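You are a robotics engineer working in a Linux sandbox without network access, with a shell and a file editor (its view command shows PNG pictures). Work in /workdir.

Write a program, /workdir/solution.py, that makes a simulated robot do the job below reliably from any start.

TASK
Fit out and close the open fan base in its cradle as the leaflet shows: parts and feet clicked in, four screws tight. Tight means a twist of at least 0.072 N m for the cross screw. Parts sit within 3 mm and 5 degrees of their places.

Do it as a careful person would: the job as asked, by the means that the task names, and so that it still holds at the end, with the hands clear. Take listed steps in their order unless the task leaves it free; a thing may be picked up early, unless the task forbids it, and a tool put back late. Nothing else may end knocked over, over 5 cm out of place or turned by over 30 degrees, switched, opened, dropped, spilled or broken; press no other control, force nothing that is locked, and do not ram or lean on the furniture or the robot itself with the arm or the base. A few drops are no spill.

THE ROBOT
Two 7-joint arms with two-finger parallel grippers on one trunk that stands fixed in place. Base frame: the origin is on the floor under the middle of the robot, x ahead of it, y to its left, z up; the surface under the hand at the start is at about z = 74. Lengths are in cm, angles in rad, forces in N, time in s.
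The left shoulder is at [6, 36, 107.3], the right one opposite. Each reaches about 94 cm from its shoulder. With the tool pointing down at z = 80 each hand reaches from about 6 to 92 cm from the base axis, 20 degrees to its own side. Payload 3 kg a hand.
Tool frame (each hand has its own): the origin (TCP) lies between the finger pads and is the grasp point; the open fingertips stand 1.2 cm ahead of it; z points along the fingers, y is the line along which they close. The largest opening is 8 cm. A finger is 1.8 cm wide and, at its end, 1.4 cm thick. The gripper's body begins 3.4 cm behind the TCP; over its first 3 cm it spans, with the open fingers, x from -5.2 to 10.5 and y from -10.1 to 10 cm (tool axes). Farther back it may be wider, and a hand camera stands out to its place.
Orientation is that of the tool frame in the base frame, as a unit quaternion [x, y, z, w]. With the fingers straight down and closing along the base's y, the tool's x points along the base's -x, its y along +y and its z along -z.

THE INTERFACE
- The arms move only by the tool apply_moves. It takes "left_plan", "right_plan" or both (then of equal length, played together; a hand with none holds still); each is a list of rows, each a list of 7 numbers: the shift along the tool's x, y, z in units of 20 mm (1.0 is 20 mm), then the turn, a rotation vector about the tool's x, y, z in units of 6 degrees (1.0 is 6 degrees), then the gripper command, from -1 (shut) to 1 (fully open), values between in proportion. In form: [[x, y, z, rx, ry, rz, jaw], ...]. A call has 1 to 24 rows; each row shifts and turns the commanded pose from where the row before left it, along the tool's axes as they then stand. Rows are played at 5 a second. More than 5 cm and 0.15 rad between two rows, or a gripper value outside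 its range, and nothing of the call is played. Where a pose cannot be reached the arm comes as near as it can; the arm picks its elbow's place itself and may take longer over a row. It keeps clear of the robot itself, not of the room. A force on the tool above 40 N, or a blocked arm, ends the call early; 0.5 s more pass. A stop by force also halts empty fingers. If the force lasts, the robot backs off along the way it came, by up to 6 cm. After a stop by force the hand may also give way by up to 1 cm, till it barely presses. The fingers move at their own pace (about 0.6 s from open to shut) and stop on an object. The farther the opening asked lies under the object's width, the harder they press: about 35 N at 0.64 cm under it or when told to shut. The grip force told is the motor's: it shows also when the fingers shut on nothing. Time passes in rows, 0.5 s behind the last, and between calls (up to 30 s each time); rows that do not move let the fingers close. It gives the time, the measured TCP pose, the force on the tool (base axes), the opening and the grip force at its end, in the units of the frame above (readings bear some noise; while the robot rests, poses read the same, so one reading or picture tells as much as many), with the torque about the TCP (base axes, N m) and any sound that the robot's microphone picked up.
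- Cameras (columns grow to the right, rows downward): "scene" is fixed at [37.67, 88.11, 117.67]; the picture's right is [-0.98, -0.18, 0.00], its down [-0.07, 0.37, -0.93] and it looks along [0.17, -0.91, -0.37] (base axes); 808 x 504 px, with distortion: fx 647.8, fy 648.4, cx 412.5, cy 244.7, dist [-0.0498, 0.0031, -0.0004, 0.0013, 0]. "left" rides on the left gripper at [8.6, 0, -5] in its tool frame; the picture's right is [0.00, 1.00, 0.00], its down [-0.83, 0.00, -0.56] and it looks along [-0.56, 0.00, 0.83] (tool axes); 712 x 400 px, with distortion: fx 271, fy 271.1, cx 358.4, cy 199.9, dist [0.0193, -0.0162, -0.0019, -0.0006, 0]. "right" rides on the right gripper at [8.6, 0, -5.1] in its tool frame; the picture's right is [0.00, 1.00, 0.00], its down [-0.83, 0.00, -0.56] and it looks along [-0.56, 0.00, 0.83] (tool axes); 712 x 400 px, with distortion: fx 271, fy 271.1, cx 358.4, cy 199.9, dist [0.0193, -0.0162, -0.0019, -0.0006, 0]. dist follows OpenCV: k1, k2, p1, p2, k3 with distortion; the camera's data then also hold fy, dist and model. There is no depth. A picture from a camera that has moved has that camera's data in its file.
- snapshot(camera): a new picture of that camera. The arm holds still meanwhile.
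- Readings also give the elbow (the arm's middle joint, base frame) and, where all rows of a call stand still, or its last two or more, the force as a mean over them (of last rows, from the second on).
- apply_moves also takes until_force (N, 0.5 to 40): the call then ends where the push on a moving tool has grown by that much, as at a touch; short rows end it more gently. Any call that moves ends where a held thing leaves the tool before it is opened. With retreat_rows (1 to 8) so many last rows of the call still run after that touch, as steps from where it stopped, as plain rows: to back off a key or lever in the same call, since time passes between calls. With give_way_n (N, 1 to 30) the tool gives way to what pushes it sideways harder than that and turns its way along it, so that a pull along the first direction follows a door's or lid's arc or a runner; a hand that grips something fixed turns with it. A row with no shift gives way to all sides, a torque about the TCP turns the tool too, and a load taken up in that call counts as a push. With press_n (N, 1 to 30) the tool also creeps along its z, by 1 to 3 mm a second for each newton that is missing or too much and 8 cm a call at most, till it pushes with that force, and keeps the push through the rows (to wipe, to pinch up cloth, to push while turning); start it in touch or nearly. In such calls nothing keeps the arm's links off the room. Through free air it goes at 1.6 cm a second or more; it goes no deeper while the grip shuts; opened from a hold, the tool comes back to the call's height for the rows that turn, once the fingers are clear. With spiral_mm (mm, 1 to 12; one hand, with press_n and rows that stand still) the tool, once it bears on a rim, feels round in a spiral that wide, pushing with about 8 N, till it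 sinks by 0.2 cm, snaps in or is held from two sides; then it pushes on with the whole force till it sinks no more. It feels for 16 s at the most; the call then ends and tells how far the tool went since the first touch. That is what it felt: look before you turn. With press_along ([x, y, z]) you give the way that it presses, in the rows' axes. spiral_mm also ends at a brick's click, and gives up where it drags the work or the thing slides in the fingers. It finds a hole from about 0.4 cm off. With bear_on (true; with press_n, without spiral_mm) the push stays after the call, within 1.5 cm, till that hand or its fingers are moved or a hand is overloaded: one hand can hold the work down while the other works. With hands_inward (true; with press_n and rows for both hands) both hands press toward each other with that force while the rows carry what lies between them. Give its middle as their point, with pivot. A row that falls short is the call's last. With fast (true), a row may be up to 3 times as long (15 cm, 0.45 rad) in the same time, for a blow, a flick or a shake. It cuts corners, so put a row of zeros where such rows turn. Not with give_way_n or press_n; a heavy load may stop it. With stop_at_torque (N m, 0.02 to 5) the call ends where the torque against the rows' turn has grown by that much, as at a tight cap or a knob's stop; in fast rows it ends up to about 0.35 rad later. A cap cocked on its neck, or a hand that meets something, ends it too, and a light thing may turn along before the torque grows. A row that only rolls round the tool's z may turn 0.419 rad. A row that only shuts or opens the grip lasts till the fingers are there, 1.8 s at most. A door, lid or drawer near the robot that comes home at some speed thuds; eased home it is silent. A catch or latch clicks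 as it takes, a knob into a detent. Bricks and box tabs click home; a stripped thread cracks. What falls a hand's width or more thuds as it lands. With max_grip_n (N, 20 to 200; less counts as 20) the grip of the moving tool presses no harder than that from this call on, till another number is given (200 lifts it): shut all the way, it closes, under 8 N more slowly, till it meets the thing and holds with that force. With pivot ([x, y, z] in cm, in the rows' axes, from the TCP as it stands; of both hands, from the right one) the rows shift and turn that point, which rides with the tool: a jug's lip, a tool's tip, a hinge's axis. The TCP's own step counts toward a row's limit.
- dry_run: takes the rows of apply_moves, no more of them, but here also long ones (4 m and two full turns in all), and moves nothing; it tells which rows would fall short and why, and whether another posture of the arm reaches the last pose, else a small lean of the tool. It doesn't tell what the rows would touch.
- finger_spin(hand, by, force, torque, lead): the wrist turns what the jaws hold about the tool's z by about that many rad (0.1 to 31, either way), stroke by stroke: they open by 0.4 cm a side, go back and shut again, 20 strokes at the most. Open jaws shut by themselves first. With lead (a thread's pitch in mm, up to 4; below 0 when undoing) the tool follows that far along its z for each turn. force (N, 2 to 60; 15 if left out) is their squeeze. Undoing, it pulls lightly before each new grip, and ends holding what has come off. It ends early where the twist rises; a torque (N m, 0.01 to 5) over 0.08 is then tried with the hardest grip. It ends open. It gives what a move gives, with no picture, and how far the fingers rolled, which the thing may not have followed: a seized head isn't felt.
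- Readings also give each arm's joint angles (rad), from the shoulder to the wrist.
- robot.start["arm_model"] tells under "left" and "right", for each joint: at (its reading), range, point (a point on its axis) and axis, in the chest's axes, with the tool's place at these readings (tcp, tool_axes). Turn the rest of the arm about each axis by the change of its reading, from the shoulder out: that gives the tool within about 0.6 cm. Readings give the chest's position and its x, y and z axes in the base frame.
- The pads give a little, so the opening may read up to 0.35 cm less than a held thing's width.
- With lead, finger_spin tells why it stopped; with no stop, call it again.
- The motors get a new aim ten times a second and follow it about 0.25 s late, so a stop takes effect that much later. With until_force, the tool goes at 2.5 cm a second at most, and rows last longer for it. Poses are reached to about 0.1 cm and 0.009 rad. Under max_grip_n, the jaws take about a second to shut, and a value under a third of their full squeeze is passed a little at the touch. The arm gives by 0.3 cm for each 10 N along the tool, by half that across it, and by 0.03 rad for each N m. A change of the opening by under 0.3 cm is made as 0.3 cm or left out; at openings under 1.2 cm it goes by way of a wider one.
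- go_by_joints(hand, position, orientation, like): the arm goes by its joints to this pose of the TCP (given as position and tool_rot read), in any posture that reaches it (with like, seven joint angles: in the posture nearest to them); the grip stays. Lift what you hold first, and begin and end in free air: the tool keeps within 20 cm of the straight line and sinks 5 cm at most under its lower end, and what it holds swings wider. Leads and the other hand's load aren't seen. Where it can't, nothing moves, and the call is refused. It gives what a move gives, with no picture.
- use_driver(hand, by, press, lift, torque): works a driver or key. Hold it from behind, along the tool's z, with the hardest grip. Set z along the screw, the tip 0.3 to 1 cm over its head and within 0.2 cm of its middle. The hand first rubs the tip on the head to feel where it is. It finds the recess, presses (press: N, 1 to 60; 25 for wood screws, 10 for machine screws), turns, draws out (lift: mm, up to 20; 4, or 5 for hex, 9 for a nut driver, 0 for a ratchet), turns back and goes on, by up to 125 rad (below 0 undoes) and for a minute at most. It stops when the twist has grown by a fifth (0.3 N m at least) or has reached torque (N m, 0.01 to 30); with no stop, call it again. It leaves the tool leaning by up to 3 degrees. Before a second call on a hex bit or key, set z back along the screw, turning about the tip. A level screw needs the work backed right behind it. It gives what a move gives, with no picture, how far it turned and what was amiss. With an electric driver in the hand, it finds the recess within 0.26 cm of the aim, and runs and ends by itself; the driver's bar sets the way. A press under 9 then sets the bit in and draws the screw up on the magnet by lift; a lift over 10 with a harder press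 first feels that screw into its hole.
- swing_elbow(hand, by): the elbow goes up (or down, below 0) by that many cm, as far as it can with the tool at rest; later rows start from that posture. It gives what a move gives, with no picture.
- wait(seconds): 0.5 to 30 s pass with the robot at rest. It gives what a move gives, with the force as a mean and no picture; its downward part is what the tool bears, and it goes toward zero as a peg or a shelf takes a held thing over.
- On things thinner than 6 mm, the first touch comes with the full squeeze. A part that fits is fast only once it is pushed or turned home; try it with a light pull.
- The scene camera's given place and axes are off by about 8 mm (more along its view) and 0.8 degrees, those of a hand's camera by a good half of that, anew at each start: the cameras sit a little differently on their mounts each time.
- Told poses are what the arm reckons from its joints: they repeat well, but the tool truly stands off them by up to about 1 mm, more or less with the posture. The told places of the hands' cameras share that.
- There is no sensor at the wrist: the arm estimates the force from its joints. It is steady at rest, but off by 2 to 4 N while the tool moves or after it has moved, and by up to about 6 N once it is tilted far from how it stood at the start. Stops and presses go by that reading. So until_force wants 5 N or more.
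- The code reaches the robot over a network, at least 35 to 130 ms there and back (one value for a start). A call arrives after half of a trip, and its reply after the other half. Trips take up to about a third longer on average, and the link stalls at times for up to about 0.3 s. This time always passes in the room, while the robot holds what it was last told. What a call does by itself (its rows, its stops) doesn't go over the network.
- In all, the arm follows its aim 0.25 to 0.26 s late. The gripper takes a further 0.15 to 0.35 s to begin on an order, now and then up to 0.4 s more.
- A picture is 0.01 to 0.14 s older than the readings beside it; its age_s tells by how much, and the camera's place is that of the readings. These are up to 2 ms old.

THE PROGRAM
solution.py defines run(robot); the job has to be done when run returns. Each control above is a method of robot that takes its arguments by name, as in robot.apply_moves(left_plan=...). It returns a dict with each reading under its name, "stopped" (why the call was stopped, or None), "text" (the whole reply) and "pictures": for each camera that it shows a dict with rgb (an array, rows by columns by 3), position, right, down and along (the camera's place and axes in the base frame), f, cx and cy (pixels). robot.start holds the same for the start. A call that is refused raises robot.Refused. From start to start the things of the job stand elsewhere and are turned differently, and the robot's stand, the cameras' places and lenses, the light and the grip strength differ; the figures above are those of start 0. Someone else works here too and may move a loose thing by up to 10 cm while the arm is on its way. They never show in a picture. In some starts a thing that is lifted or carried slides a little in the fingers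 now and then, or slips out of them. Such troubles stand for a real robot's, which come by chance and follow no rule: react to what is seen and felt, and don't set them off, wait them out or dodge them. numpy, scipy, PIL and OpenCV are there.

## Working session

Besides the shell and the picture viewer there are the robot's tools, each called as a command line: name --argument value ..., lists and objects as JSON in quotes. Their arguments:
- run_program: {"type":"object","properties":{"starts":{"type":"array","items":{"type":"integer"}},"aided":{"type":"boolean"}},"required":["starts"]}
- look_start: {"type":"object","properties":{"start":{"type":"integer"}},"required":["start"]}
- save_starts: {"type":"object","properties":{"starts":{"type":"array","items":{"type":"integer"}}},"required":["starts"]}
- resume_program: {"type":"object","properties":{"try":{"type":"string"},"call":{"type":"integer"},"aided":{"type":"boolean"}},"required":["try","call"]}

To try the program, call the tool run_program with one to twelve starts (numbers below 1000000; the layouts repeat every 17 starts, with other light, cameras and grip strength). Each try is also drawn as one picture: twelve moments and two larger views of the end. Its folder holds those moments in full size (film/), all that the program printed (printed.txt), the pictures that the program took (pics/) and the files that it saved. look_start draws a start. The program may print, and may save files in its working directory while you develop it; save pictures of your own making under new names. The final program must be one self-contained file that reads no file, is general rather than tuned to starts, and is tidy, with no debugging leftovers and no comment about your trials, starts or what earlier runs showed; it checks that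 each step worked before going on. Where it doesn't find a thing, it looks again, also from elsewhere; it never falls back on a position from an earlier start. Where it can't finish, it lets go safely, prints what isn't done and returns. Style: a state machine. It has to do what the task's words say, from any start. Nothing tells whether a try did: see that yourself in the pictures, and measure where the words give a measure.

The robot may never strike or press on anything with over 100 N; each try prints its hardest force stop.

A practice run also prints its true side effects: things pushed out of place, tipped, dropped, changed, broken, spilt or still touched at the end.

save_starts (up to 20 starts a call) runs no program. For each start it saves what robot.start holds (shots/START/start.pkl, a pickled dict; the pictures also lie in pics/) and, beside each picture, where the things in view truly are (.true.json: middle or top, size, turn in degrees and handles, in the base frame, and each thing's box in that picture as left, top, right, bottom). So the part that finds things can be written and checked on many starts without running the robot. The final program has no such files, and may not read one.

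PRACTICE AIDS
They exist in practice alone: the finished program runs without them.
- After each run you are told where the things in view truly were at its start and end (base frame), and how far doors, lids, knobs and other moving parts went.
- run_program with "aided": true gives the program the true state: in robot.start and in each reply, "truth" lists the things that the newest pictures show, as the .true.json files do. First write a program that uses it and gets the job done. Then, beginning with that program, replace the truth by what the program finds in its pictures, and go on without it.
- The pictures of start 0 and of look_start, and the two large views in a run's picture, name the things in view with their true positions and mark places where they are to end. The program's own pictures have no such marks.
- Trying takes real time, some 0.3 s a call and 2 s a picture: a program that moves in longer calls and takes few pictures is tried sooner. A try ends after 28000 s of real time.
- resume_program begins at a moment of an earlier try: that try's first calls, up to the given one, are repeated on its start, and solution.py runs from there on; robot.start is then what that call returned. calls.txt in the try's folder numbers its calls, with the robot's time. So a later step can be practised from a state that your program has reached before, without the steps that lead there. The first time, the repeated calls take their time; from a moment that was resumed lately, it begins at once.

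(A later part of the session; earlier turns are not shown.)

```bash
cd /workdir/dev/src; cat 42_grasp* 50_hands*
```

```text
# How a thing is taken: its widths in the fingers along its x and y, the line on it that the pads
# should cover, the lowest that the fingers should reach on it, the hand's yaws against it, and the
# tilts at which it comes to rest when it is let go at up to some tilt.
Grip = collections.namedtuple('Grip', 'widths line floor spins rests')
ANY_SPIN, SQUARE = np.arange(0, 360, 15), np.arange(0, 360, 90)
LEVEL, CUBE = {1: 0, 180: 180}, {28: 0, 150: 90, 180: 180}
GRIPS = {CAPACITOR: Grip((1.92, 3.72), lattice([0], [0], span(-0.2, 0.6, 0.1)), 0.05, SQUARE, CUBE),
         SWITCH: Grip((2.94, 3.33), lattice([0], [0], span(-0.2, 1.0, 0.1)), -0.15, SQUARE, CUBE),
         TERMINAL: Grip((3.52, 1.93), lattice([0], [0], span(-0.2, 0.9, 0.1)), -0.05, SQUARE, CUBE),
         PLATE: Grip((2.8, 3.17), lattice([0], [0.45], span(0.2, 1.2, 0.1)), 0.2, [0, 180], LEVEL),
         FOOT: Grip((1.65, 1.65), lattice([0], [0], span(-0.4, 0.7, 0.1)), -0.3, ANY_SPIN, {1: 0, 44: 32, 125: 95, 180: 180}),
         SCREW: Grip((0.78, 0.78), lattice([0], [0], span(0.3, 0.75, 0.05)), 0.15, ANY_SPIN, {7: 0, 150: 80, 180: 180}),
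         DRIVER: Grip((3.2, 3.2), lattice([0], [0], [6.3]), -10, ANY_SPIN, LEVEL)}
PAD_POINTS = lattice(span(-0.8, 0.8, 0.1), [0], span(0.3, 1.3, 0.05))

# A grasp. Hold is the thing's pose in the hand; spin and lean are the hand's yaw and pitch against the thing.
Pick = collections.namedtuple('Pick', 'cost arm pos angles width opening hold spin lean')
# A grasp and where it leads: the spot, the thing's turn there, and the hand's pose.
Move = collections.namedtuple('Move', 'cost pick spot turn pos angles')


def pose_cost(arm, ground, pos, angles, opening):
    """How awkward hand poses are; infinite where the arm falls short or the hand has no room."""
    cost = np.full(len(pos), np.inf)
    fine = arm.reaches(pos, angles) & arm.reaches(pos + 3 * UP, angles)
    pos, angles = pos[fine], angles[fine]
    if fine.any():
        tight, near, wide = (ground.room(pos, angles, opening, margin) for margin in range(3))
        reach, turn, bend, _ = arm.posture(pos, angles)
        cost[fine] = (np.where(tight < 0.08, np.inf, 5 * np.maximum(0, 0.3 - tight)) + 1.5 * (near < 0.08) + 0.6 * (wide < 0.08)
                      + ramp(reach, 2, 0) + ramp(turn, 25, 8) + ramp(bend, 25, 10)
                      + np.abs(angles[:, 1]) / 25 + np.abs(angles[:, 2]) / 6)
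    return cost


def plan_picks(arm, ground, thing, upright):
    """The best grasp for each way of setting the hand against the thing, the cheapest first."""
    grip = GRIPS[thing.shape]
    middle = grip.line.mean(0)
    picks = []
    for lean in range(-180, 180, 3):
        R = thing.pose.R @ hand_rot(lattice(grip.spins, [lean], [0]))
        usable = np.flatnonzero((R[:, 2, 2] < -0.55) & (R[:, 2, 0] > -0.45) & (np.abs(R[:, 2, 1]) < 0.27))
        if not len(usable):
            continue
        axis = hand_rot([0, lean, 0])[2]
        line = PAD_POINTS[:, None] + (grip.line - middle)[:, 2:] * axis
        cover = ramp(np.minimum(0.875 - np.abs(line[..., 0]), 0.925 - np.abs(line[..., 2] - 0.275)), 0, 0.5).mean(1)
        lowest = middle[2] + (finger_points(0)[finger_points(0)[:, 2] > 0] @ axis).min() - PAD_POINTS @ axis
        merit = (5 * (1 - cover) + 12 * upright * np.maximum(0, grip.floor - lowest)
                 + 0.3 * np.abs(PAD_POINTS).sum(1) + np.where(cover < 0.25, np.inf, 0))
        pads, merit = PAD_POINTS[merit < np.inf], merit[merit < np.inf]
        for i in usable:
            pos = thing.pose(middle) - pads @ R[i].T
            angles = arm.unwound(pos[0], hand_angles(R[i], 0))
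            if not arm.reaches(pos[len(pos) // 2], angles):
                continue
            width = grip.widths[int(grip.spins[i] % 180 == 0)]
            for spare, extra in ((1.2, 0), (0.6, 1.2)):
                fingers = finger_points(width + spare)
                free = ground.clearance(fingers[np.abs(fingers[:, 0]) > 0.8], pos, R[i], 0)
                k = np.argmin(merit + np.where(free < 0.08, np.inf, 5 * np.maximum(0, 0.3 - free)))
                cost = merit[k] + extra + pose_cost(arm, ground, pos[[k]], angles[None], width + spare)[0]
                if cost < np.inf:
                    cost += abs(angles[0] - arm.angles[0]) / 300 + arm.parked
                    hold = Pose(pos[k], R[i]).inv() @ thing.pose
                    picks.append(Pick(cost, arm, pos[k], angles, width, width + spare, hold, grip.spins[i], lean))
    return sorted(picks, key=lambda pick: pick.cost)


def plan_scoops(arm, ground, thing):
    """Rough grasps from above for a thing that lies awkwardly; they only serve to move it."""
    corners = thing.pose(thing.shape.corners)
    options = lattice(span(0, 350, 10), [0, -15, -30, 15], [0, -12, 12], [0, -0.7, 0.7], [0, -0.2, 0.2])
    R = hand_rot(options[:, :3])
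    local = corners @ R
    widths = np.ptp(local[..., 1], axis=1)
    middles = (local.min(1) + local.max(1)) / 2 + np.c_[options[:, 3:], np.full(len(R), -0.4)]
    picks = []
    for opening in np.arange(1.5, 6.1, 0.5):
        fits = np.flatnonzero((opening > widths + 0.5) & (opening < widths + 1.5))
        if not len(fits):
            continue
        pos = np.einsum('nij,nj->ni', R[fits], middles[fits])
        angles = arm.unwound(pos, options[fits, :3])
        raised = np.maximum(0, 0.12 - ground.room(pos, angles, opening))
        pos[:, 2] += raised
        cost = (4 + pose_cost(arm, ground, pos, angles, opening) + 6 * raised + 3 * widths[fits] - 2 * opening
                + 2 * np.abs(options[fits, 3:]).sum(1) + arm.parked + np.where(raised > 0.3 + 0.4 * np.ptp(corners[:, 2]), np.inf, 0))
        k = cost.argmin()
        if cost[k] < np.inf:
            hold = Pose(pos[k], R[fits[k]]).inv() @ thing.pose
            picks.append(Pick(cost[k], arm, pos[k], angles[k], widths[fits[k]], opening, hold, 0, None))
    return picks


def plan_move(picks, ground, shape, spots, yaws=ANY_SPIN, most_lean=None):
    """The cheapest way to bring a thing's lower tip to one of the spots, or None.

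    With most_lean it has to arrive upright; without, it is turned as far toward upright as may be.
    """
    best, tried = None, set()
    bounds, rests = np.array(list(GRIPS[shape].rests.items())).T
    for pick in sorted(picks, key=lambda pick: pick.cost):
        way = pick.arm, pick.lean, GRIPS[shape].spins is ANY_SPIN or pick.spin
        if way in tried or (most_lean and abs(pick.lean) > most_lean) or (best and pick.cost > best.cost):
            continue
        tried.add(way)
        if pick.lean is None:
            pitches = pick.angles[1:2]
        else:
            pitches = [pick.lean] if most_lean else np.r_[span(-50, 24, 6), np.clip(pick.lean, -50, 24)]
        options = lattice(range(len(spots)), np.add(yaws, pick.spin), pitches, [0])
        index, R = options[:, 0].astype(int), hand_rot(options[:, 1:])
        pos = spots[index] - R @ pick.hold(shape.tip)
        pos[:, 2] = spots[index, 2] - (R[:, 2] @ pick.hold(shape.corners).T).min(1)
        angles = pick.arm.unwound(pos, options[:, 1:])
        tops = R @ pick.hold.R[:, 2]
        tilt = np.degrees(np.arccos(np.clip(tops[:, 2], -1, 1)))
        rest = rests[np.searchsorted(bounds, tilt)]
        cost = (pick.cost + pose_cost(pick.arm, ground, pos, angles, pick.width + 0.6) + index / 20
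                + np.abs(angles[:, 0] - pick.angles[0]) / 300 + rest / 6 + np.abs(tilt - rest) / 15
                + abs(pick.lean or 0) / 60 + 3 * (rest > 0) * tops[:, 0])
        k = cost.argmin()
        if cost[k] < (best.cost if best else np.inf):
            best = Move(cost[k], pick, spots[index[k]], R[k] @ pick.hold.R, pos[k], angles[k])
    return best


def free_spots(cradle, ground, thing):
    """Places on the bench with room all round, the handiest first."""
    spots = cradle(lattice(np.arange(-21, 22, 3), np.arange(-33, 27, 3), [TABLE]))
    around = np.vstack([ring(radius, 0, 24) for radius in span(0, thing.shape.radius + 4, 1.5)])
    crowding = np.mean(ground.gap(spots[:, None] + around, 2) < -0.05, axis=1)
    cost = 60 * crowding + apart(spots, thing.pose.p) / 25 + np.abs(spots[:, 1]) / 25 + np.maximum(spots[:, 0] - 43, 0) / 5
    return spots[np.argsort(cost)[:10]]


# ---------------------------------------------------------------------------------- handling

NUDGES = np.vstack([np.zeros((2, 3)), ring(0.13, 0, 6)[[0, 3, 1, 4, 2, 5]], ring(0.25, 0, 2)])


class Bench:
    """What is known of the bench, and the ways of looking at and handling the things on it."""

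    def __init__(self, robot):
        self.robot = robot
        self.arms = [Arm(robot, 'left'), Arm(robot, 'right')]
        self.cradle = self.base = None
        self.things = []                       # loose on the bench
        self.fitted = []                       # in the base, with poses in its frame
        self.lost = None                       # where a thing went missing
        self.blocker = None                    # a thing that has to be moved out of the way
        self.maps = {}

    @property
    def carrier(self):
        return next((arm for arm in self.arms if arm.load), None)

    def count(self, shape):
        return sum(thing.shape is shape for thing in self.fitted)

    def loose(self, shape):
        return [thing for thing in self.things if thing.shape is shape]

    def others(self, thing=None):
        """The other things, loose or fitted, but for the plate."""
        placed = [Thing(part.shape, self.base @ part.pose) for part in self.fitted]
        return [other for other in self.things + placed if other is not thing and other.shape is not PLATE]

    def free_holes(self, holes):
        free = [all(apart(part.pose.p, hole) > 1 for part in self.fitted) for hole in holes]
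        return holes[free] + PLATE_TOP * UP

    def ground(self, things=None):
        things = self.things if things is None else things
        key = self.cradle, self.base, *(thing.pose for thing in things + self.fitted)
        if key not in self.maps:
            solids = [s for thing in things for s in thing.solids]
            solids += [self.base(s) for part in self.fitted for s in part.solids]
            self.maps = dict(list(self.maps.items())[-3:])
            self.maps[key] = Ground(self.cradle, self.count(PLATE), solids)
        return self.maps[key]

    def ground_round(self, thing):
        return self.ground([other for other in self.things if other is not thing])

    def support(self, shape):
        """What a thing of this shape may lie on."""
        return self.ground([] if shape is PLATE else self.loose(PLATE))

    def park(self, arm):
        if not arm.parked:
            arm.follow(arm.route(self.ground(), np.array([38.0, 50 * arm.sign, 108]), np.zeros(3), arm.jaw))
            arm.raise_elbow()
            arm.parked = True

    def travel(self, arm, pos, angles, opening=0.0):
        """Only one arm is over the bench at a time."""
        self.park(self.arms[arm is self.arms[0]])
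        arm.parked = False
        via = detour(self.cradle, arm.pos, pos) if arm.load and arm.load.shape.small else ()
        arm.follow(arm.route(self.ground(), pos, angles, opening, via), opening=opening)

    def look(self, arm, pos, angles):
        self.travel(arm, pos, angles, 0.0 if arm.load else 8.0)
        return arm.shoot()

    def look_down_at(self, arm, point, angles, distance):
        pos = within_reach(arm, point - sight_line(angles, 0, -15) * distance - hand_rot(angles) @ CAMERA.p, angles)
        free = arm.headroom(self.ground(), pos, angles, 0.0 if arm.load else 8.0)
        return self.look(arm, pos + UP * max(0, 1 - free), angles)

    def look_closely(self, point, ground, zoom, used_yaws):
        """Pictures of a place from a side that has not been used yet; none if no hand gets there."""
        plans = [plan_looks(arm, ground, point, zoom, used_yaws) for arm in self.arms]
        cost, arm, stations, angles = min(plans, key=lambda plan: plan[0])
        used_yaws.append(angles[0])
        views = [self.look(arm, pos, angles) for pos in stations if cost < np.inf]
        for view in views:
            view.ground = ground
        return views

    def inspect(self, thing):
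        """Measures a thing from close by, from a second side if need be. False if it is not there."""
        shape, yaws, first = thing.shape, [], None
        for _ in range(2):
            views = self.look_closely(thing.pose.p, self.ground_round(thing), 1 if shape.small else 1.7, yaws)
            if not views:
                break
            seen = identify(shape, views, self.support(shape), thing.pose.p, self.others(thing))
            if seen.score > SEEN or (first and seen.score > 0.32 and np.linalg.norm(first.pose.p - seen.pose.p) < 0.4):
                thing.pose = Pose(seen.pose.p, rot('Z', seen.pose.yaw)) if seen.pose.tilt < 6 else seen.pose
                return True
            if seen.score < 0.3:
                break
            first = seen
        return False

    def confirm(self, thing):
        if not self.inspect(thing):
            self.things.remove(thing)
            self.lost = thing.pose.p
            raise Trouble(f'the {thing.shape.name} is not where it was')
        return thing

    def fetch(self, shape):
        """The handiest loose thing of a shape, freshly measured."""
        arm = min(self.arms, key=lambda arm: arm.parked)
        return self.confirm(min(self.loose(shape), key=lambda thing: thing.pose.tilt + apart(thing.pose.p, arm.shoulder)))

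    def track_base(self, views):
        """The base has play in its cradle: finds it anew by its open holes. Gives how many were seen."""
        kind, holes = ('eye', self.free_holes(PLATE_HOLES)) if self.count(PLATE) else ('boss', BOSSES)
        sightings = find_spots(views, kind, self.base, holes, 0.9)
        change, good = solve(lambda x: misses(sightings, slid(self.base, *x[:3]).moved(x[3] * UP)),
                             np.array([0.3, 0.3, 0.03, 0.02]))
        self.base = slid(self.base, *change[:3])
        return good

    def look_at_ends(self, arm, angles, reach, distance):
        ends = sorted(self.base([(0, reach, RIM_TOP), (0, -reach, RIM_TOP)]), key=lambda end: apart(end, arm.pos))
        return [self.look_down_at(arm, end, angles, distance) for end in ends]

    def measure_base(self, arm, angles):
        if not any(self.track_base(self.look_at_ends(arm, angles, 9.8, distance)) >= 3 for distance in (10.5, 14)):
            raise Trouble('the bosses of the base were not seen')

    def picks(self, thing, upright=True, arms=None):
        ground = self.ground_round(thing)
        return [pick for arm in arms or self.arms for pick in plan_picks(arm, ground, thing, upright)]

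    def take(self, thing, pick):
        arm, shape, pose = pick.arm, thing.shape, thing.pose
        self.travel(arm, pick.pos + 2.5 * UP, pick.angles, pick.opening)
        view = arm.shoot()
        view.ground = self.ground_round(thing)
        if view.shows(pose(shape.points)).mean() > 0.6:
            seen = recheck(shape, [view], pose, (0.12, 0.12, 0.01, 0.05, 0.05, 0.5))
            if seen.score < 0.25:
                raise Trouble(f'the {shape.name} has moved')
            pose = seen.pose if seen.score > SEEN else pose
        tool = pose @ pick.hold.inv()
        arm.settle(tool.p + 2.5 * UP, hand_angles(tool.R, pick.angles[0]))
        if arm.touch(2.5, force=8) and arm.pos[2] > tool.p[2] + 0.3:
            raise Trouble(f'the fingers met something on their way to the {shape.name}')
        off = tool.R.T @ (tool.p - arm.tool.p)
        arm.grip(0.0)
        if arm.width < 0.3 or (pick.lean is not None and abs(arm.width - pick.width) > 0.15 + 0.06 * pick.width):
            arm.grip(pick.opening)
            raise Trouble(f'the fingers did not get hold of the {shape.name}')
        self.things.remove(thing)
        arm.pick, arm.load = pick, Thing(shape, pick.hold.moved(off * [1, 0, 1]))
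        arm.rise(1.5, step=0.5)

    def release(self, arm, spare=0.6):
        """Opens the hand and lifts it clear. Gives the thing as it stood at that moment."""
        thing = Thing(arm.load.shape, arm.tool @ arm.load.pose)
        arm.load = None
        arm.grip(max(arm.width + spare, 1.4))
        arm.rise(3.2, step=1.0)
        return thing

    def set_down(self, arm, pos, angles, height=1.5, spare=0.6):
        self.travel(arm, pos + height * UP, angles)
        arm.touch(height + 1.0)
        self.things.append(self.release(arm, spare))

    def sight(self, arm, mouth, height, back, height_known=False):
        """Holds the load above and behind an opening, and sees how it sits in the fingers."""
        pos, angles = arm.placing(mouth)
        pos = pos + rot('Z', angles[0]) @ [back, 0, height]
        view = self.look(arm, pos + UP * max(0, 0.2 - self.ground().room(pos, angles, arm.width)), angles)
        arm.load = follow_load(arm.load, view, height_known)
        return view

    def offer(self, arm, mouth, nudge=(0, 0, 0)):
        """Lowers the load's tip into an opening till it touches. Gives how deep it went.

        The mouth is the pose of the tip at the opening's top.
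        """
        pos, angles = arm.placing(mouth)
        arm.settle(pos + 0.35 * UP + rot('Z', angles[0]) @ nudge, angles)
        arm.touch(1.6)
        return mouth.p[2] - arm.tip[2]

    def probe(self, arm, mouth):
        """Touches a flat spot beside an opening with the load's tip, which tells how far it sticks out."""
        ground, (pos, angles) = self.ground(), arm.placing(mouth)
        shifts = ring(1.4, 0, 16)
        patches = mouth.p + shifts[:, None] + ring(0.5 + arm.load.shape.width / 2, 0, 12)
        merit = np.minimum(ground.room(pos + shifts, angles, arm.width, 1), 1) - np.abs(ground.gap(patches)).sum(1) * 5
        self.travel(arm, pos + shifts[merit.argmax()] + UP, angles)
        if not arm.touch(1.8, force=5):
            raise Trouble(f'the {arm.load.shape.name} sits too deep in the fingers')
        arm.tip_is_at(mouth.p[2])
        arm.rise(0.6)

    def stick_in(self, arm, hole, turn, depth):
        """Puts a screw or a foot into a hole of the plate or the rack. A foot has to click."""
        in_plate = hole[2] > HOLDER_TOP

        def expected():
            return Pose((self.base if in_plate else arm.cradle)(hole), turn)
        for attempt, nudge in enumerate(NUDGES):
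            if attempt < 2:
                self.probe(arm, expected())
            view = self.sight(arm, expected(), 0.5, 0.55 + arm.load.shape.width / 2, height_known=True)
            if in_plate:
                self.track_base([view])
            seen = find_spot(view, 'eye' if in_plate else 'hole', Pose(), expected().p, 0.45)
            sunk = self.offer(arm, expected() if seen is None else Pose(seen, turn), nudge)
            if sunk > depth and (arm.load.shape is SCREW or arm.push_home()):
                return self.release(arm)
            arm.rise(1.6)
        raise Trouble(f'the {arm.load.shape.name} did not go into its hole')

    def plan_racking(self, picks, ground, thing=None):
        """A way to stand a screw in a free hole of the rack, or None."""
        free = [hole for hole in self.cradle(SCREW_RACK)
                if all(apart(hole, other.pose.p) > (0.5 if other is thing else 2.5) for other in self.things)]
        return plan_move(picks, ground, SCREW, np.array(free) - 0.2 * UP, most_lean=66) if free else None

    def rack(self, move):
        hole = SCREW_RACK[apart(self.cradle(SCREW_RACK), move.spot).argmin()]
        self.stick_in(move.pick.arm, hole, move.turn, 0.15)
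        self.things.append(Thing(SCREW, Pose(self.cradle(hole) + 0.1 * UP)))

    def shift(self, thing):
        """Moves a thing to where it is out of the way and easier to take, and turns it toward upright."""
        ground = self.ground_round(thing)
        move = self.plan_racking(self.picks(thing), ground, thing) if thing.shape is SCREW else None
        if move:
            self.take(thing, move.pick)
            return self.rack(move)
        picks = self.picks(thing, thing.pose.tilt < 6)
        if thing.shape.small:
            picks += [pick for arm in self.arms for pick in plan_scoops(arm, ground, thing)]
        move = plan_move(picks, ground, thing.shape, free_spots(self.cradle, ground, thing))
        if move:
            self.take(thing, move.pick)
            return self.set_down(move.pick.arm, move.pos, move.angles)
        self.blame_neighbour(thing)

    def blame_neighbour(self, thing):
        near = [other for other in self.things
                if other is not thing and other.shape.small and apart(other.pose.p, thing.pose.p) < 12]
        self.blocker = min(near, key=lambda other: apart(other.pose.p, thing.pose.p), default=None)
        raise Trouble(f'no hand can take the {thing.shape.name}')
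```

```bash
cd /workdir/dev/src; cat 60_job*
```

```text
# ---------------------------------------------------------------------------------- the job

STOCK = {PLATE: 1, DRIVER: 1, CAPACITOR: 1, TERMINAL: 1, SWITCH: 1, FOOT: 3, SCREW: 4}
# The parts in the leaflet's order: the mouth of each pocket, the yaws at which the part may sit
# in it, and the hand's yaw against the part that takes it by its narrow sides.
POCKETS = {CAPACITOR: ((0, 5.6, 77.8), [0], 90), SWITCH: ((0, -0.4, 77.8), [0, 180], 90),
           TERMINAL: ((0, -5.9, 77.8), [0, 180], 0)}
SCREW_LOOSE, SCREW_DOWN, FOOT_HOME = 79.9, 79.42, 80.4       # heights of their middles
TWIST = 0.24                                                 # N m, well above what is asked and the reading's noise
MOST_FAILURES, MOST_STEPS = 6, 90


class Job(Bench):
    """The state machine. Each state does one step and checks it; next_state reads off what is left."""

    def __init__(self, robot):
        super().__init__(robot)
        self.tours = 0
        self.ruled_out = []                                  # sightings that a close look did not bear out
        self.screws = ['out'] * len(SCREW_HOLES)             # then 'loose', 'down' and 'tight'
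        self.stand = None                                    # the move that stands the screwdriver on its tip
        self.failures = collections.Counter()                # of each state, in a row

    def lacking(self, shape):
        return STOCK[shape] - self.count(shape) - len(self.loose(shape))

    def next_step(self):
        """The leaflet's next step, and the shape of the loose thing that it needs."""
        for shape in POCKETS:
            if not self.count(shape):
                return self.fit_part, shape
        if not self.count(PLATE):
            return self.fit_plate, PLATE
        if 'loose' in self.screws:
            return self.run_down, None
        if 'out' in self.screws:
            return self.set_screw, SCREW
        if 'down' in self.screws:
            return (self.take_driver, DRIVER) if self.failures[self.tighten] < MOST_FAILURES else (None, None)
        if self.count(FOOT) < STOCK[FOOT]:
            return self.fit_foot, FOOT
        return None, None

    def next_state(self):
        step, shape = self.next_step()
        if not self.cradle:
            return self.find_cradle
        if self.carrier and self.carrier.load.shape is DRIVER:
            return self.tighten if step == self.take_driver else self.return_driver
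        if self.carrier:
            return self.put_back
        if step and any(map(self.lacking, STOCK)) and (self.failures[self.search] < 3 or (shape and not self.loose(shape))):
            return self.search
        return self.make_room if self.blocker else step

    def find_cradle(self):
        cradle, score = find_cradle([arm.shoot() for arm in self.arms])
        if score < 0.45:
            for arm in self.arms:
                arm.go(np.array([55.0, 16 * arm.sign, arm.pos[2] + 2]))
            raise Trouble('the cradle was not seen')
        self.cradle = self.base = cradle

    def tour(self):
        """Both hands look over the bench, each time from a little elsewhere; at first this calibrates the cameras."""
        aside = ring(2.5 * min(self.tours, 1), 0, 5)[2 * self.tours % 5]
        self.tours += 1
        views = []
        for arm in sorted(self.arms[::-1], key=lambda arm: arm.parked):
            own = [self.look(arm, *station(arm, self.cradle.moved(aside), *stop)) for stop in TOURS[arm.side]]
            if not arm.cradle:
                cradle, base, good = calibrate(arm, own, self.cradle)
                if good < 25:
                    arm.mount = Pose()
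                    raise Trouble(f'the {arm.side} camera did not make out the cradle')
                self.cradle, self.base, arm.cradle = cradle, base, cradle
            views += own
        return views

    def search(self):
        """Looks for the things that lack: round the place where one was lost, else over the whole bench."""
        views, yaws = [], [70 * self.tours]
        for _ in range(0 if self.lost is None else 2):
            views += self.look_closely(self.lost + UP * (1 - self.ground().gap(self.lost)), self.ground(), 1.5, yaws)
        if not views or self.failures[self.search]:
            views += self.tour()
        views = [view.in_frame(view.arm.cradle @ self.cradle.inv()) for view in views]
        survey = Survey(views, self.cradle, self.ground([]), self.lost)
        for shape in filter(self.lacking, STOCK):
            found = survey.find(shape, self.lacking(shape), self.support(shape), self.others(), self.ruled_out)
            for thing in found[:self.lacking(shape) + 3]:
                if not self.lacking(shape) or any(other.covers(thing.pose.p, 0.3) for other in self.others()):
                    continue
                if (thing.score > SURE and self.lost is None) or self.inspect(thing):
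                    self.things.append(thing)
                else:
                    self.ruled_out.append(thing)
        if any(map(self.lacking, STOCK)):
            raise Trouble('not found: ' + ', '.join(shape.name for shape in filter(self.lacking, STOCK)))
        self.lost = None

    def make_room(self):
        thing, self.blocker = self.blocker, None
        self.shift(self.confirm(thing))

    def put_back(self):
        arm = self.carrier
        racks = arm.load.shape is SCREW and arm.pick.lean is not None and not self.failures[self.put_back]
        move = self.plan_racking([arm.pick], self.ground()) if racks else None
        if move:
            return self.rack(move)
        self.set_down(arm, arm.pick.pos, arm.pick.angles)

    def fit_part(self):
        shape = self.next_step()[1]
        place, yaws, spin = POCKETS[shape]
        part = self.fetch(shape)
        picks = [pick for pick in self.picks(part) if pick.spin % 180 == spin]
        move = plan_move(picks, self.ground_round(part), shape, self.base([place]) - 0.8 * UP, yaws, most_lean=33)
        if not move:
            return self.shift(part)
        arm, mouth = move.pick.arm, Pose(place, move.turn)
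        self.measure_base(arm, move.angles)
        self.take(part, move.pick)
        for _ in range(3):
            self.sight(arm, self.base @ mouth, 1.2, 0.55)
            sunk = self.offer(arm, self.base @ mouth)
            if sunk > 0.2 and arm.push_home():
                self.fitted.append(Thing(shape, self.base.inv() @ self.release(arm).pose))
                return
            arm.rise(2.5)
            self.measure_base(arm, move.angles)
        raise Trouble(f'the {shape.name} did not click in')

    def fit_plate(self):
        plate, lid = self.loose(PLATE)[0], Thing(PLATE, self.base)
        for thing in self.things:
            corners = thing.pose(thing.shape.corners)
            if thing.shape.small and (lid.covers(thing.pose.p, 0.4) or any(plate.covers(p, 0.6) for p in corners)):
                self.blocker = thing
                return
        self.confirm(plate)
        move = plan_move(self.picks(plate), self.ground_round(plate), PLATE, self.base([PLATE_TOP * UP]),
                         [self.base.yaw], most_lean=33)
        if not move:
            return self.shift(plate)
        arm = move.pick.arm
        self.measure_base(arm, move.angles)
        self.take(plate, move.pick)
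        for nudge in NUDGES:
            self.sight(arm, self.base.moved(RIM_TOP * UP), 1.2, 0.0)
            if self.offer(arm, self.base.moved(RIM_TOP * UP), nudge) > 0.16:
                break
            arm.rise(1.0)
        self.things.append(self.release(arm))
        seen = recheck(PLATE, self.look_at_ends(arm, move.angles, 7, 13), self.things.pop().pose, (0.3, 0.3, 0.1, 1.5, 1.5, 2))
        if seen.pose(PLATE_EDGE)[:, 2].max() > RIM_TOP + 0.02:
            self.things.append(seen)
            self.take(seen, move.pick._replace(pos=seen.pose(move.pick.hold.inv().p), angles=move.angles))
            arm.pick = move.pick
            raise Trouble('the plate did not sink into the rim')
        self.base = Pose.level(*seen.pose.p[:2], seen.pose.yaw)
        self.fitted.append(Thing(PLATE, Pose(PLATE_TOP * UP)))

    def fill_hole(self, shape, holes, height, most_lean, depth):
        """Brings a loose screw or foot into one of the plate's holes. Gives which, or None if it was only shifted."""
        thing = self.fetch(shape)
        tips = self.base(self.free_holes(holes) * [1, 1, 0] + height * UP + shape.tip)
        move = plan_move(self.picks(thing), self.ground_round(thing), shape, tips, most_lean=most_lean)
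        if not move:
            return self.shift(thing)
        index = apart(self.base(holes), move.spot).argmin()
        self.take(thing, move.pick)
        self.stick_in(move.pick.arm, holes[index] + PLATE_TOP * UP, move.turn, depth)
        self.fitted.append(Thing(shape, Pose(holes[index] + height * UP)))
        return index

    def set_screw(self):
        index = self.fill_hole(SCREW, SCREW_HOLES, SCREW_LOOSE, 30, 0.22)
        if index is not None:
            self.screws[index] = 'loose'

    def fit_foot(self):
        self.fill_hole(FOOT, FOOT_HOLES, FOOT_HOME, 24, 0.12)

    def find_head(self, view, index, height):
        """The middle of a screw that stands in its hole."""
        self.track_base([view])
        expected = self.base @ Pose(SCREW_HOLES[index] + height * UP)
        seen = recheck(SCREW_HEAD, [view], expected, (0.12, 0.12, 0.01, 0.1, 0.1, 0.1))
        return seen.pose.p if seen.score > 0.3 else expected.p

    def run_down(self):
        """Spins a loose screw down with the fingertips, which ride just above the rim."""
        index, screw = self.screws.index('loose'), self.fitted[-1]
        pos = self.base(SCREW_HOLES[index] + (RIM_TOP + 3.7) * UP)
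        arm = max(self.arms, key=lambda arm: min(arm.posture(pos, np.zeros(3))[0], 3) - arm.parked)
        self.travel(arm, pos, np.zeros(3), 1.8)
        head = self.find_head(arm.shoot(), index, screw.pose.p[2])
        arm.settle(at_height(head, RIM_TOP + 2.4), arm.angles)
        arm.touch(1.8)
        rim = arm.tool.p[2]
        start = heading(pos - arm.shoulder) + arm.twist_range.mean() + 132
        for strokes in (9, 3, 3):
            arm.settle(at_height(head, rim + 0.14), arm.angles * [1, 0, 0])
            for _ in range(strokes):
                arm.roll(arm.angles[0] - start)
                arm.grip(0.0)
                if not 0.6 < arm.width < 1.0:
                    self.screws[index], self.lost = 'out', head
                    self.fitted.remove(screw)
                    raise Trouble('a screw has left its hole')
                arm.roll(264)
                arm.grip(1.8)
            arm.rise(1.2)
            arm.roll(arm.angles[0])
            arm.grip(0.0)
            arm.touch(1.6)
            proud = arm.tool.p[2] - rim - 0.31
            screw.pose = Pose(SCREW_HOLES[index] + (SCREW_DOWN + max(proud, 0)) * UP)
            arm.rise(1.2)
            if proud < 0.05:
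                self.screws[index] = 'down'
                return
            arm.grip(1.8)
        raise Trouble('a screw did not go down')

    def show_driver(self, arm, tip, yaw):
        """Holds the screwdriver upright with its tip at a point, and sees how it sits in the fingers."""
        angles = np.array([yaw, arm.lean, 0])
        view = self.look(arm, tip - hand_rot(angles) @ arm.load.pose(DRIVER.tip), angles)
        arm.load = follow_load(arm.load, view)
        return view

    def swivel(self, arm, lean):
        """Stands the screwdriver on its tip and turns the hand about the pads to another pitch."""
        spot, yaw = self.stand.spot + BIT_POINT * UP, self.stand.angles[0]
        self.show_driver(arm, spot + 3 * UP, yaw)
        angles = np.array([yaw, arm.lean, 0])
        arm.go(spot + 1.5 * UP - hand_rot(angles) @ arm.load.pose(DRIVER.tip), angles, step=2.0)
        if not arm.touch(3.0):
            raise Trouble('the screwdriver did not meet the holder')
        arm.press(8, 3)
        turn, pads = lean - arm.lean, Pose((0, 0, 0.3))
        calls = int(np.ceil(abs(turn) / 8))
        for _ in range(calls):
            arm.press(8, 4, turn=(0, -turn / calls / 4, 0), pivot=pads.p.tolist())
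            arm.load.pose = pads @ Pose(R=rot('Y', turn / calls)) @ pads.inv() @ arm.load.pose
        arm.angles = hand_angles(arm.tool.R, yaw)
        arm.rise(3.0)

    def take_driver(self):
        driver = self.fetch(DRIVER)
        above = self.base(SCREW_HOLES + (PLATE_TOP + 20) * UP)
        arms = [arm for arm in self.arms if arm.posture(above, np.zeros(3))[0].min() > 0.5]
        self.stand = plan_move(self.picks(driver, arms=arms), self.ground_round(driver), DRIVER,
                               self.cradle([(2.5, -21.2, HOLDER_TOP), (-2, -21.2, HOLDER_TOP)]), most_lean=100)
        if not self.stand:
            self.blame_neighbour(driver)
        self.take(driver, self.stand.pick)

    def tighten(self):
        """Sets the bit on a seated screw and turns till it has dropped into the cross and the twist has risen."""
        arm, index = self.carrier, self.screws.index('down')
        if abs(arm.lean) > 6:
            return self.swivel(arm, 0)
        hole = self.base(SCREW_HOLES[index] + PLATE_TOP * UP)
        yaw = heading(hole - arm.shoulder) + arm.twist_range.mean() + 110 - 20 * (self.failures[self.tighten] % 3)
        view = self.show_driver(arm, hole + rot('Z', yaw) @ [1.0, 0, 2.8], yaw)
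        if abs(arm.lean) > 6:
            return
        arm.load = recheck(DRIVER, [view.in_frame(view.tool)], arm.load.pose, (0.2, 0.2, 0.01, 2, 2, 0.1))
        head = self.find_head(view, index, SCREW_DOWN)
        arm.settle(*arm.placing(Pose(head + 2.1 * UP, rot('Z', (arm.tool @ arm.load.pose).yaw))))
        arm.touch(2.2, force=5)
        twists, tip = [0.0] * 3, arm.load.pose(DRIVER.tip).tolist()
        while np.mean(twists[-3:]) < TWIST and arm.posture(arm.pos, arm.angles)[1] > 12 and len(twists) < 36:
            arm.press(9, 2, turn=-3 * arm.tool.R[2], pivot=tip)
            twists.append(arm.read('moment')[2])
        arm.press(5, 2, turn=3.5 * arm.tool.R[2], pivot=tip)
        arm.rise(3.0, step=1.0)
        if np.mean(twists[-3:]) < TWIST:
            raise Trouble('the screwdriver did not get a screw tight')
        self.screws[index] = 'tight'

    def return_driver(self):
        """Lays the screwdriver down where it was, tip first."""
        arm, pick = self.carrier, self.carrier.pick
        lean = pick.lean - 8 * np.sign(pick.lean)
        if abs(arm.lean - lean) > 6:
            self.swivel(arm, lean)
        shifts = lattice([0], span(-1.5, 1.5, 0.5), [0])
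        angles = np.tile(pick.angles, (len(shifts), 1))
        cost = np.minimum(pose_cost(arm, self.ground(), pick.pos + shifts, angles, pick.opening), 99) + apart(shifts, 0) / 4
        self.set_down(arm, pick.pos + shifts[cost.argmin()], pick.angles, height=5.0, spare=1.2)

    def recover(self, trouble):
        """Frees the hands after a failed step."""
        for arm in self.arms:
            if isinstance(trouble, Slip) and arm.load:
                self.lost, arm.load = arm.tool(arm.load.pose.p), None
            if not arm.parked:
                arm.sync()
                if not arm.load and arm.jaw == 0:
                    arm.grip(arm.width + 1.2)
                arm.rise(2.0)

    def attempt(self, action, *arguments):
        """Runs an action. Gives the trouble that it met, if any."""
        try:
            action(*arguments)
        except (Trouble, self.robot.Refused) as trouble:
            print(f'{action.__name__}: {trouble}')
            return trouble
        return None

    def report(self):
        left = [f'the {shape.name} is not in' for shape in [*POCKETS, PLATE] if not self.count(shape)]
        left += [f'a screw is {stage}, not tight' for stage in self.screws if stage != 'tight']
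        left += ['a foot is not in'] * (STOCK[FOOT] - self.count(FOOT))
        print('Not done: ' + '; '.join(left) if left else 'Done: parts, plate and feet are in and the screws are tight.')

    def run(self):
        for _ in range(MOST_STEPS):
            state = self.next_state()
            if state is None or self.failures[state] >= MOST_FAILURES:
                break
            trouble = self.attempt(state)
            self.failures[state] = self.failures[state] + 1 if trouble else 0
            if trouble:
                self.attempt(self.recover, trouble)
        arm = self.carrier
        if arm:
            self.attempt(self.set_down, arm, arm.pick.pos, arm.pick.angles, 20.0)
        for arm in self.arms if self.cradle else ():
            self.attempt(self.park, arm)
        self.report()


def run(robot):
    Job(robot).run()
```

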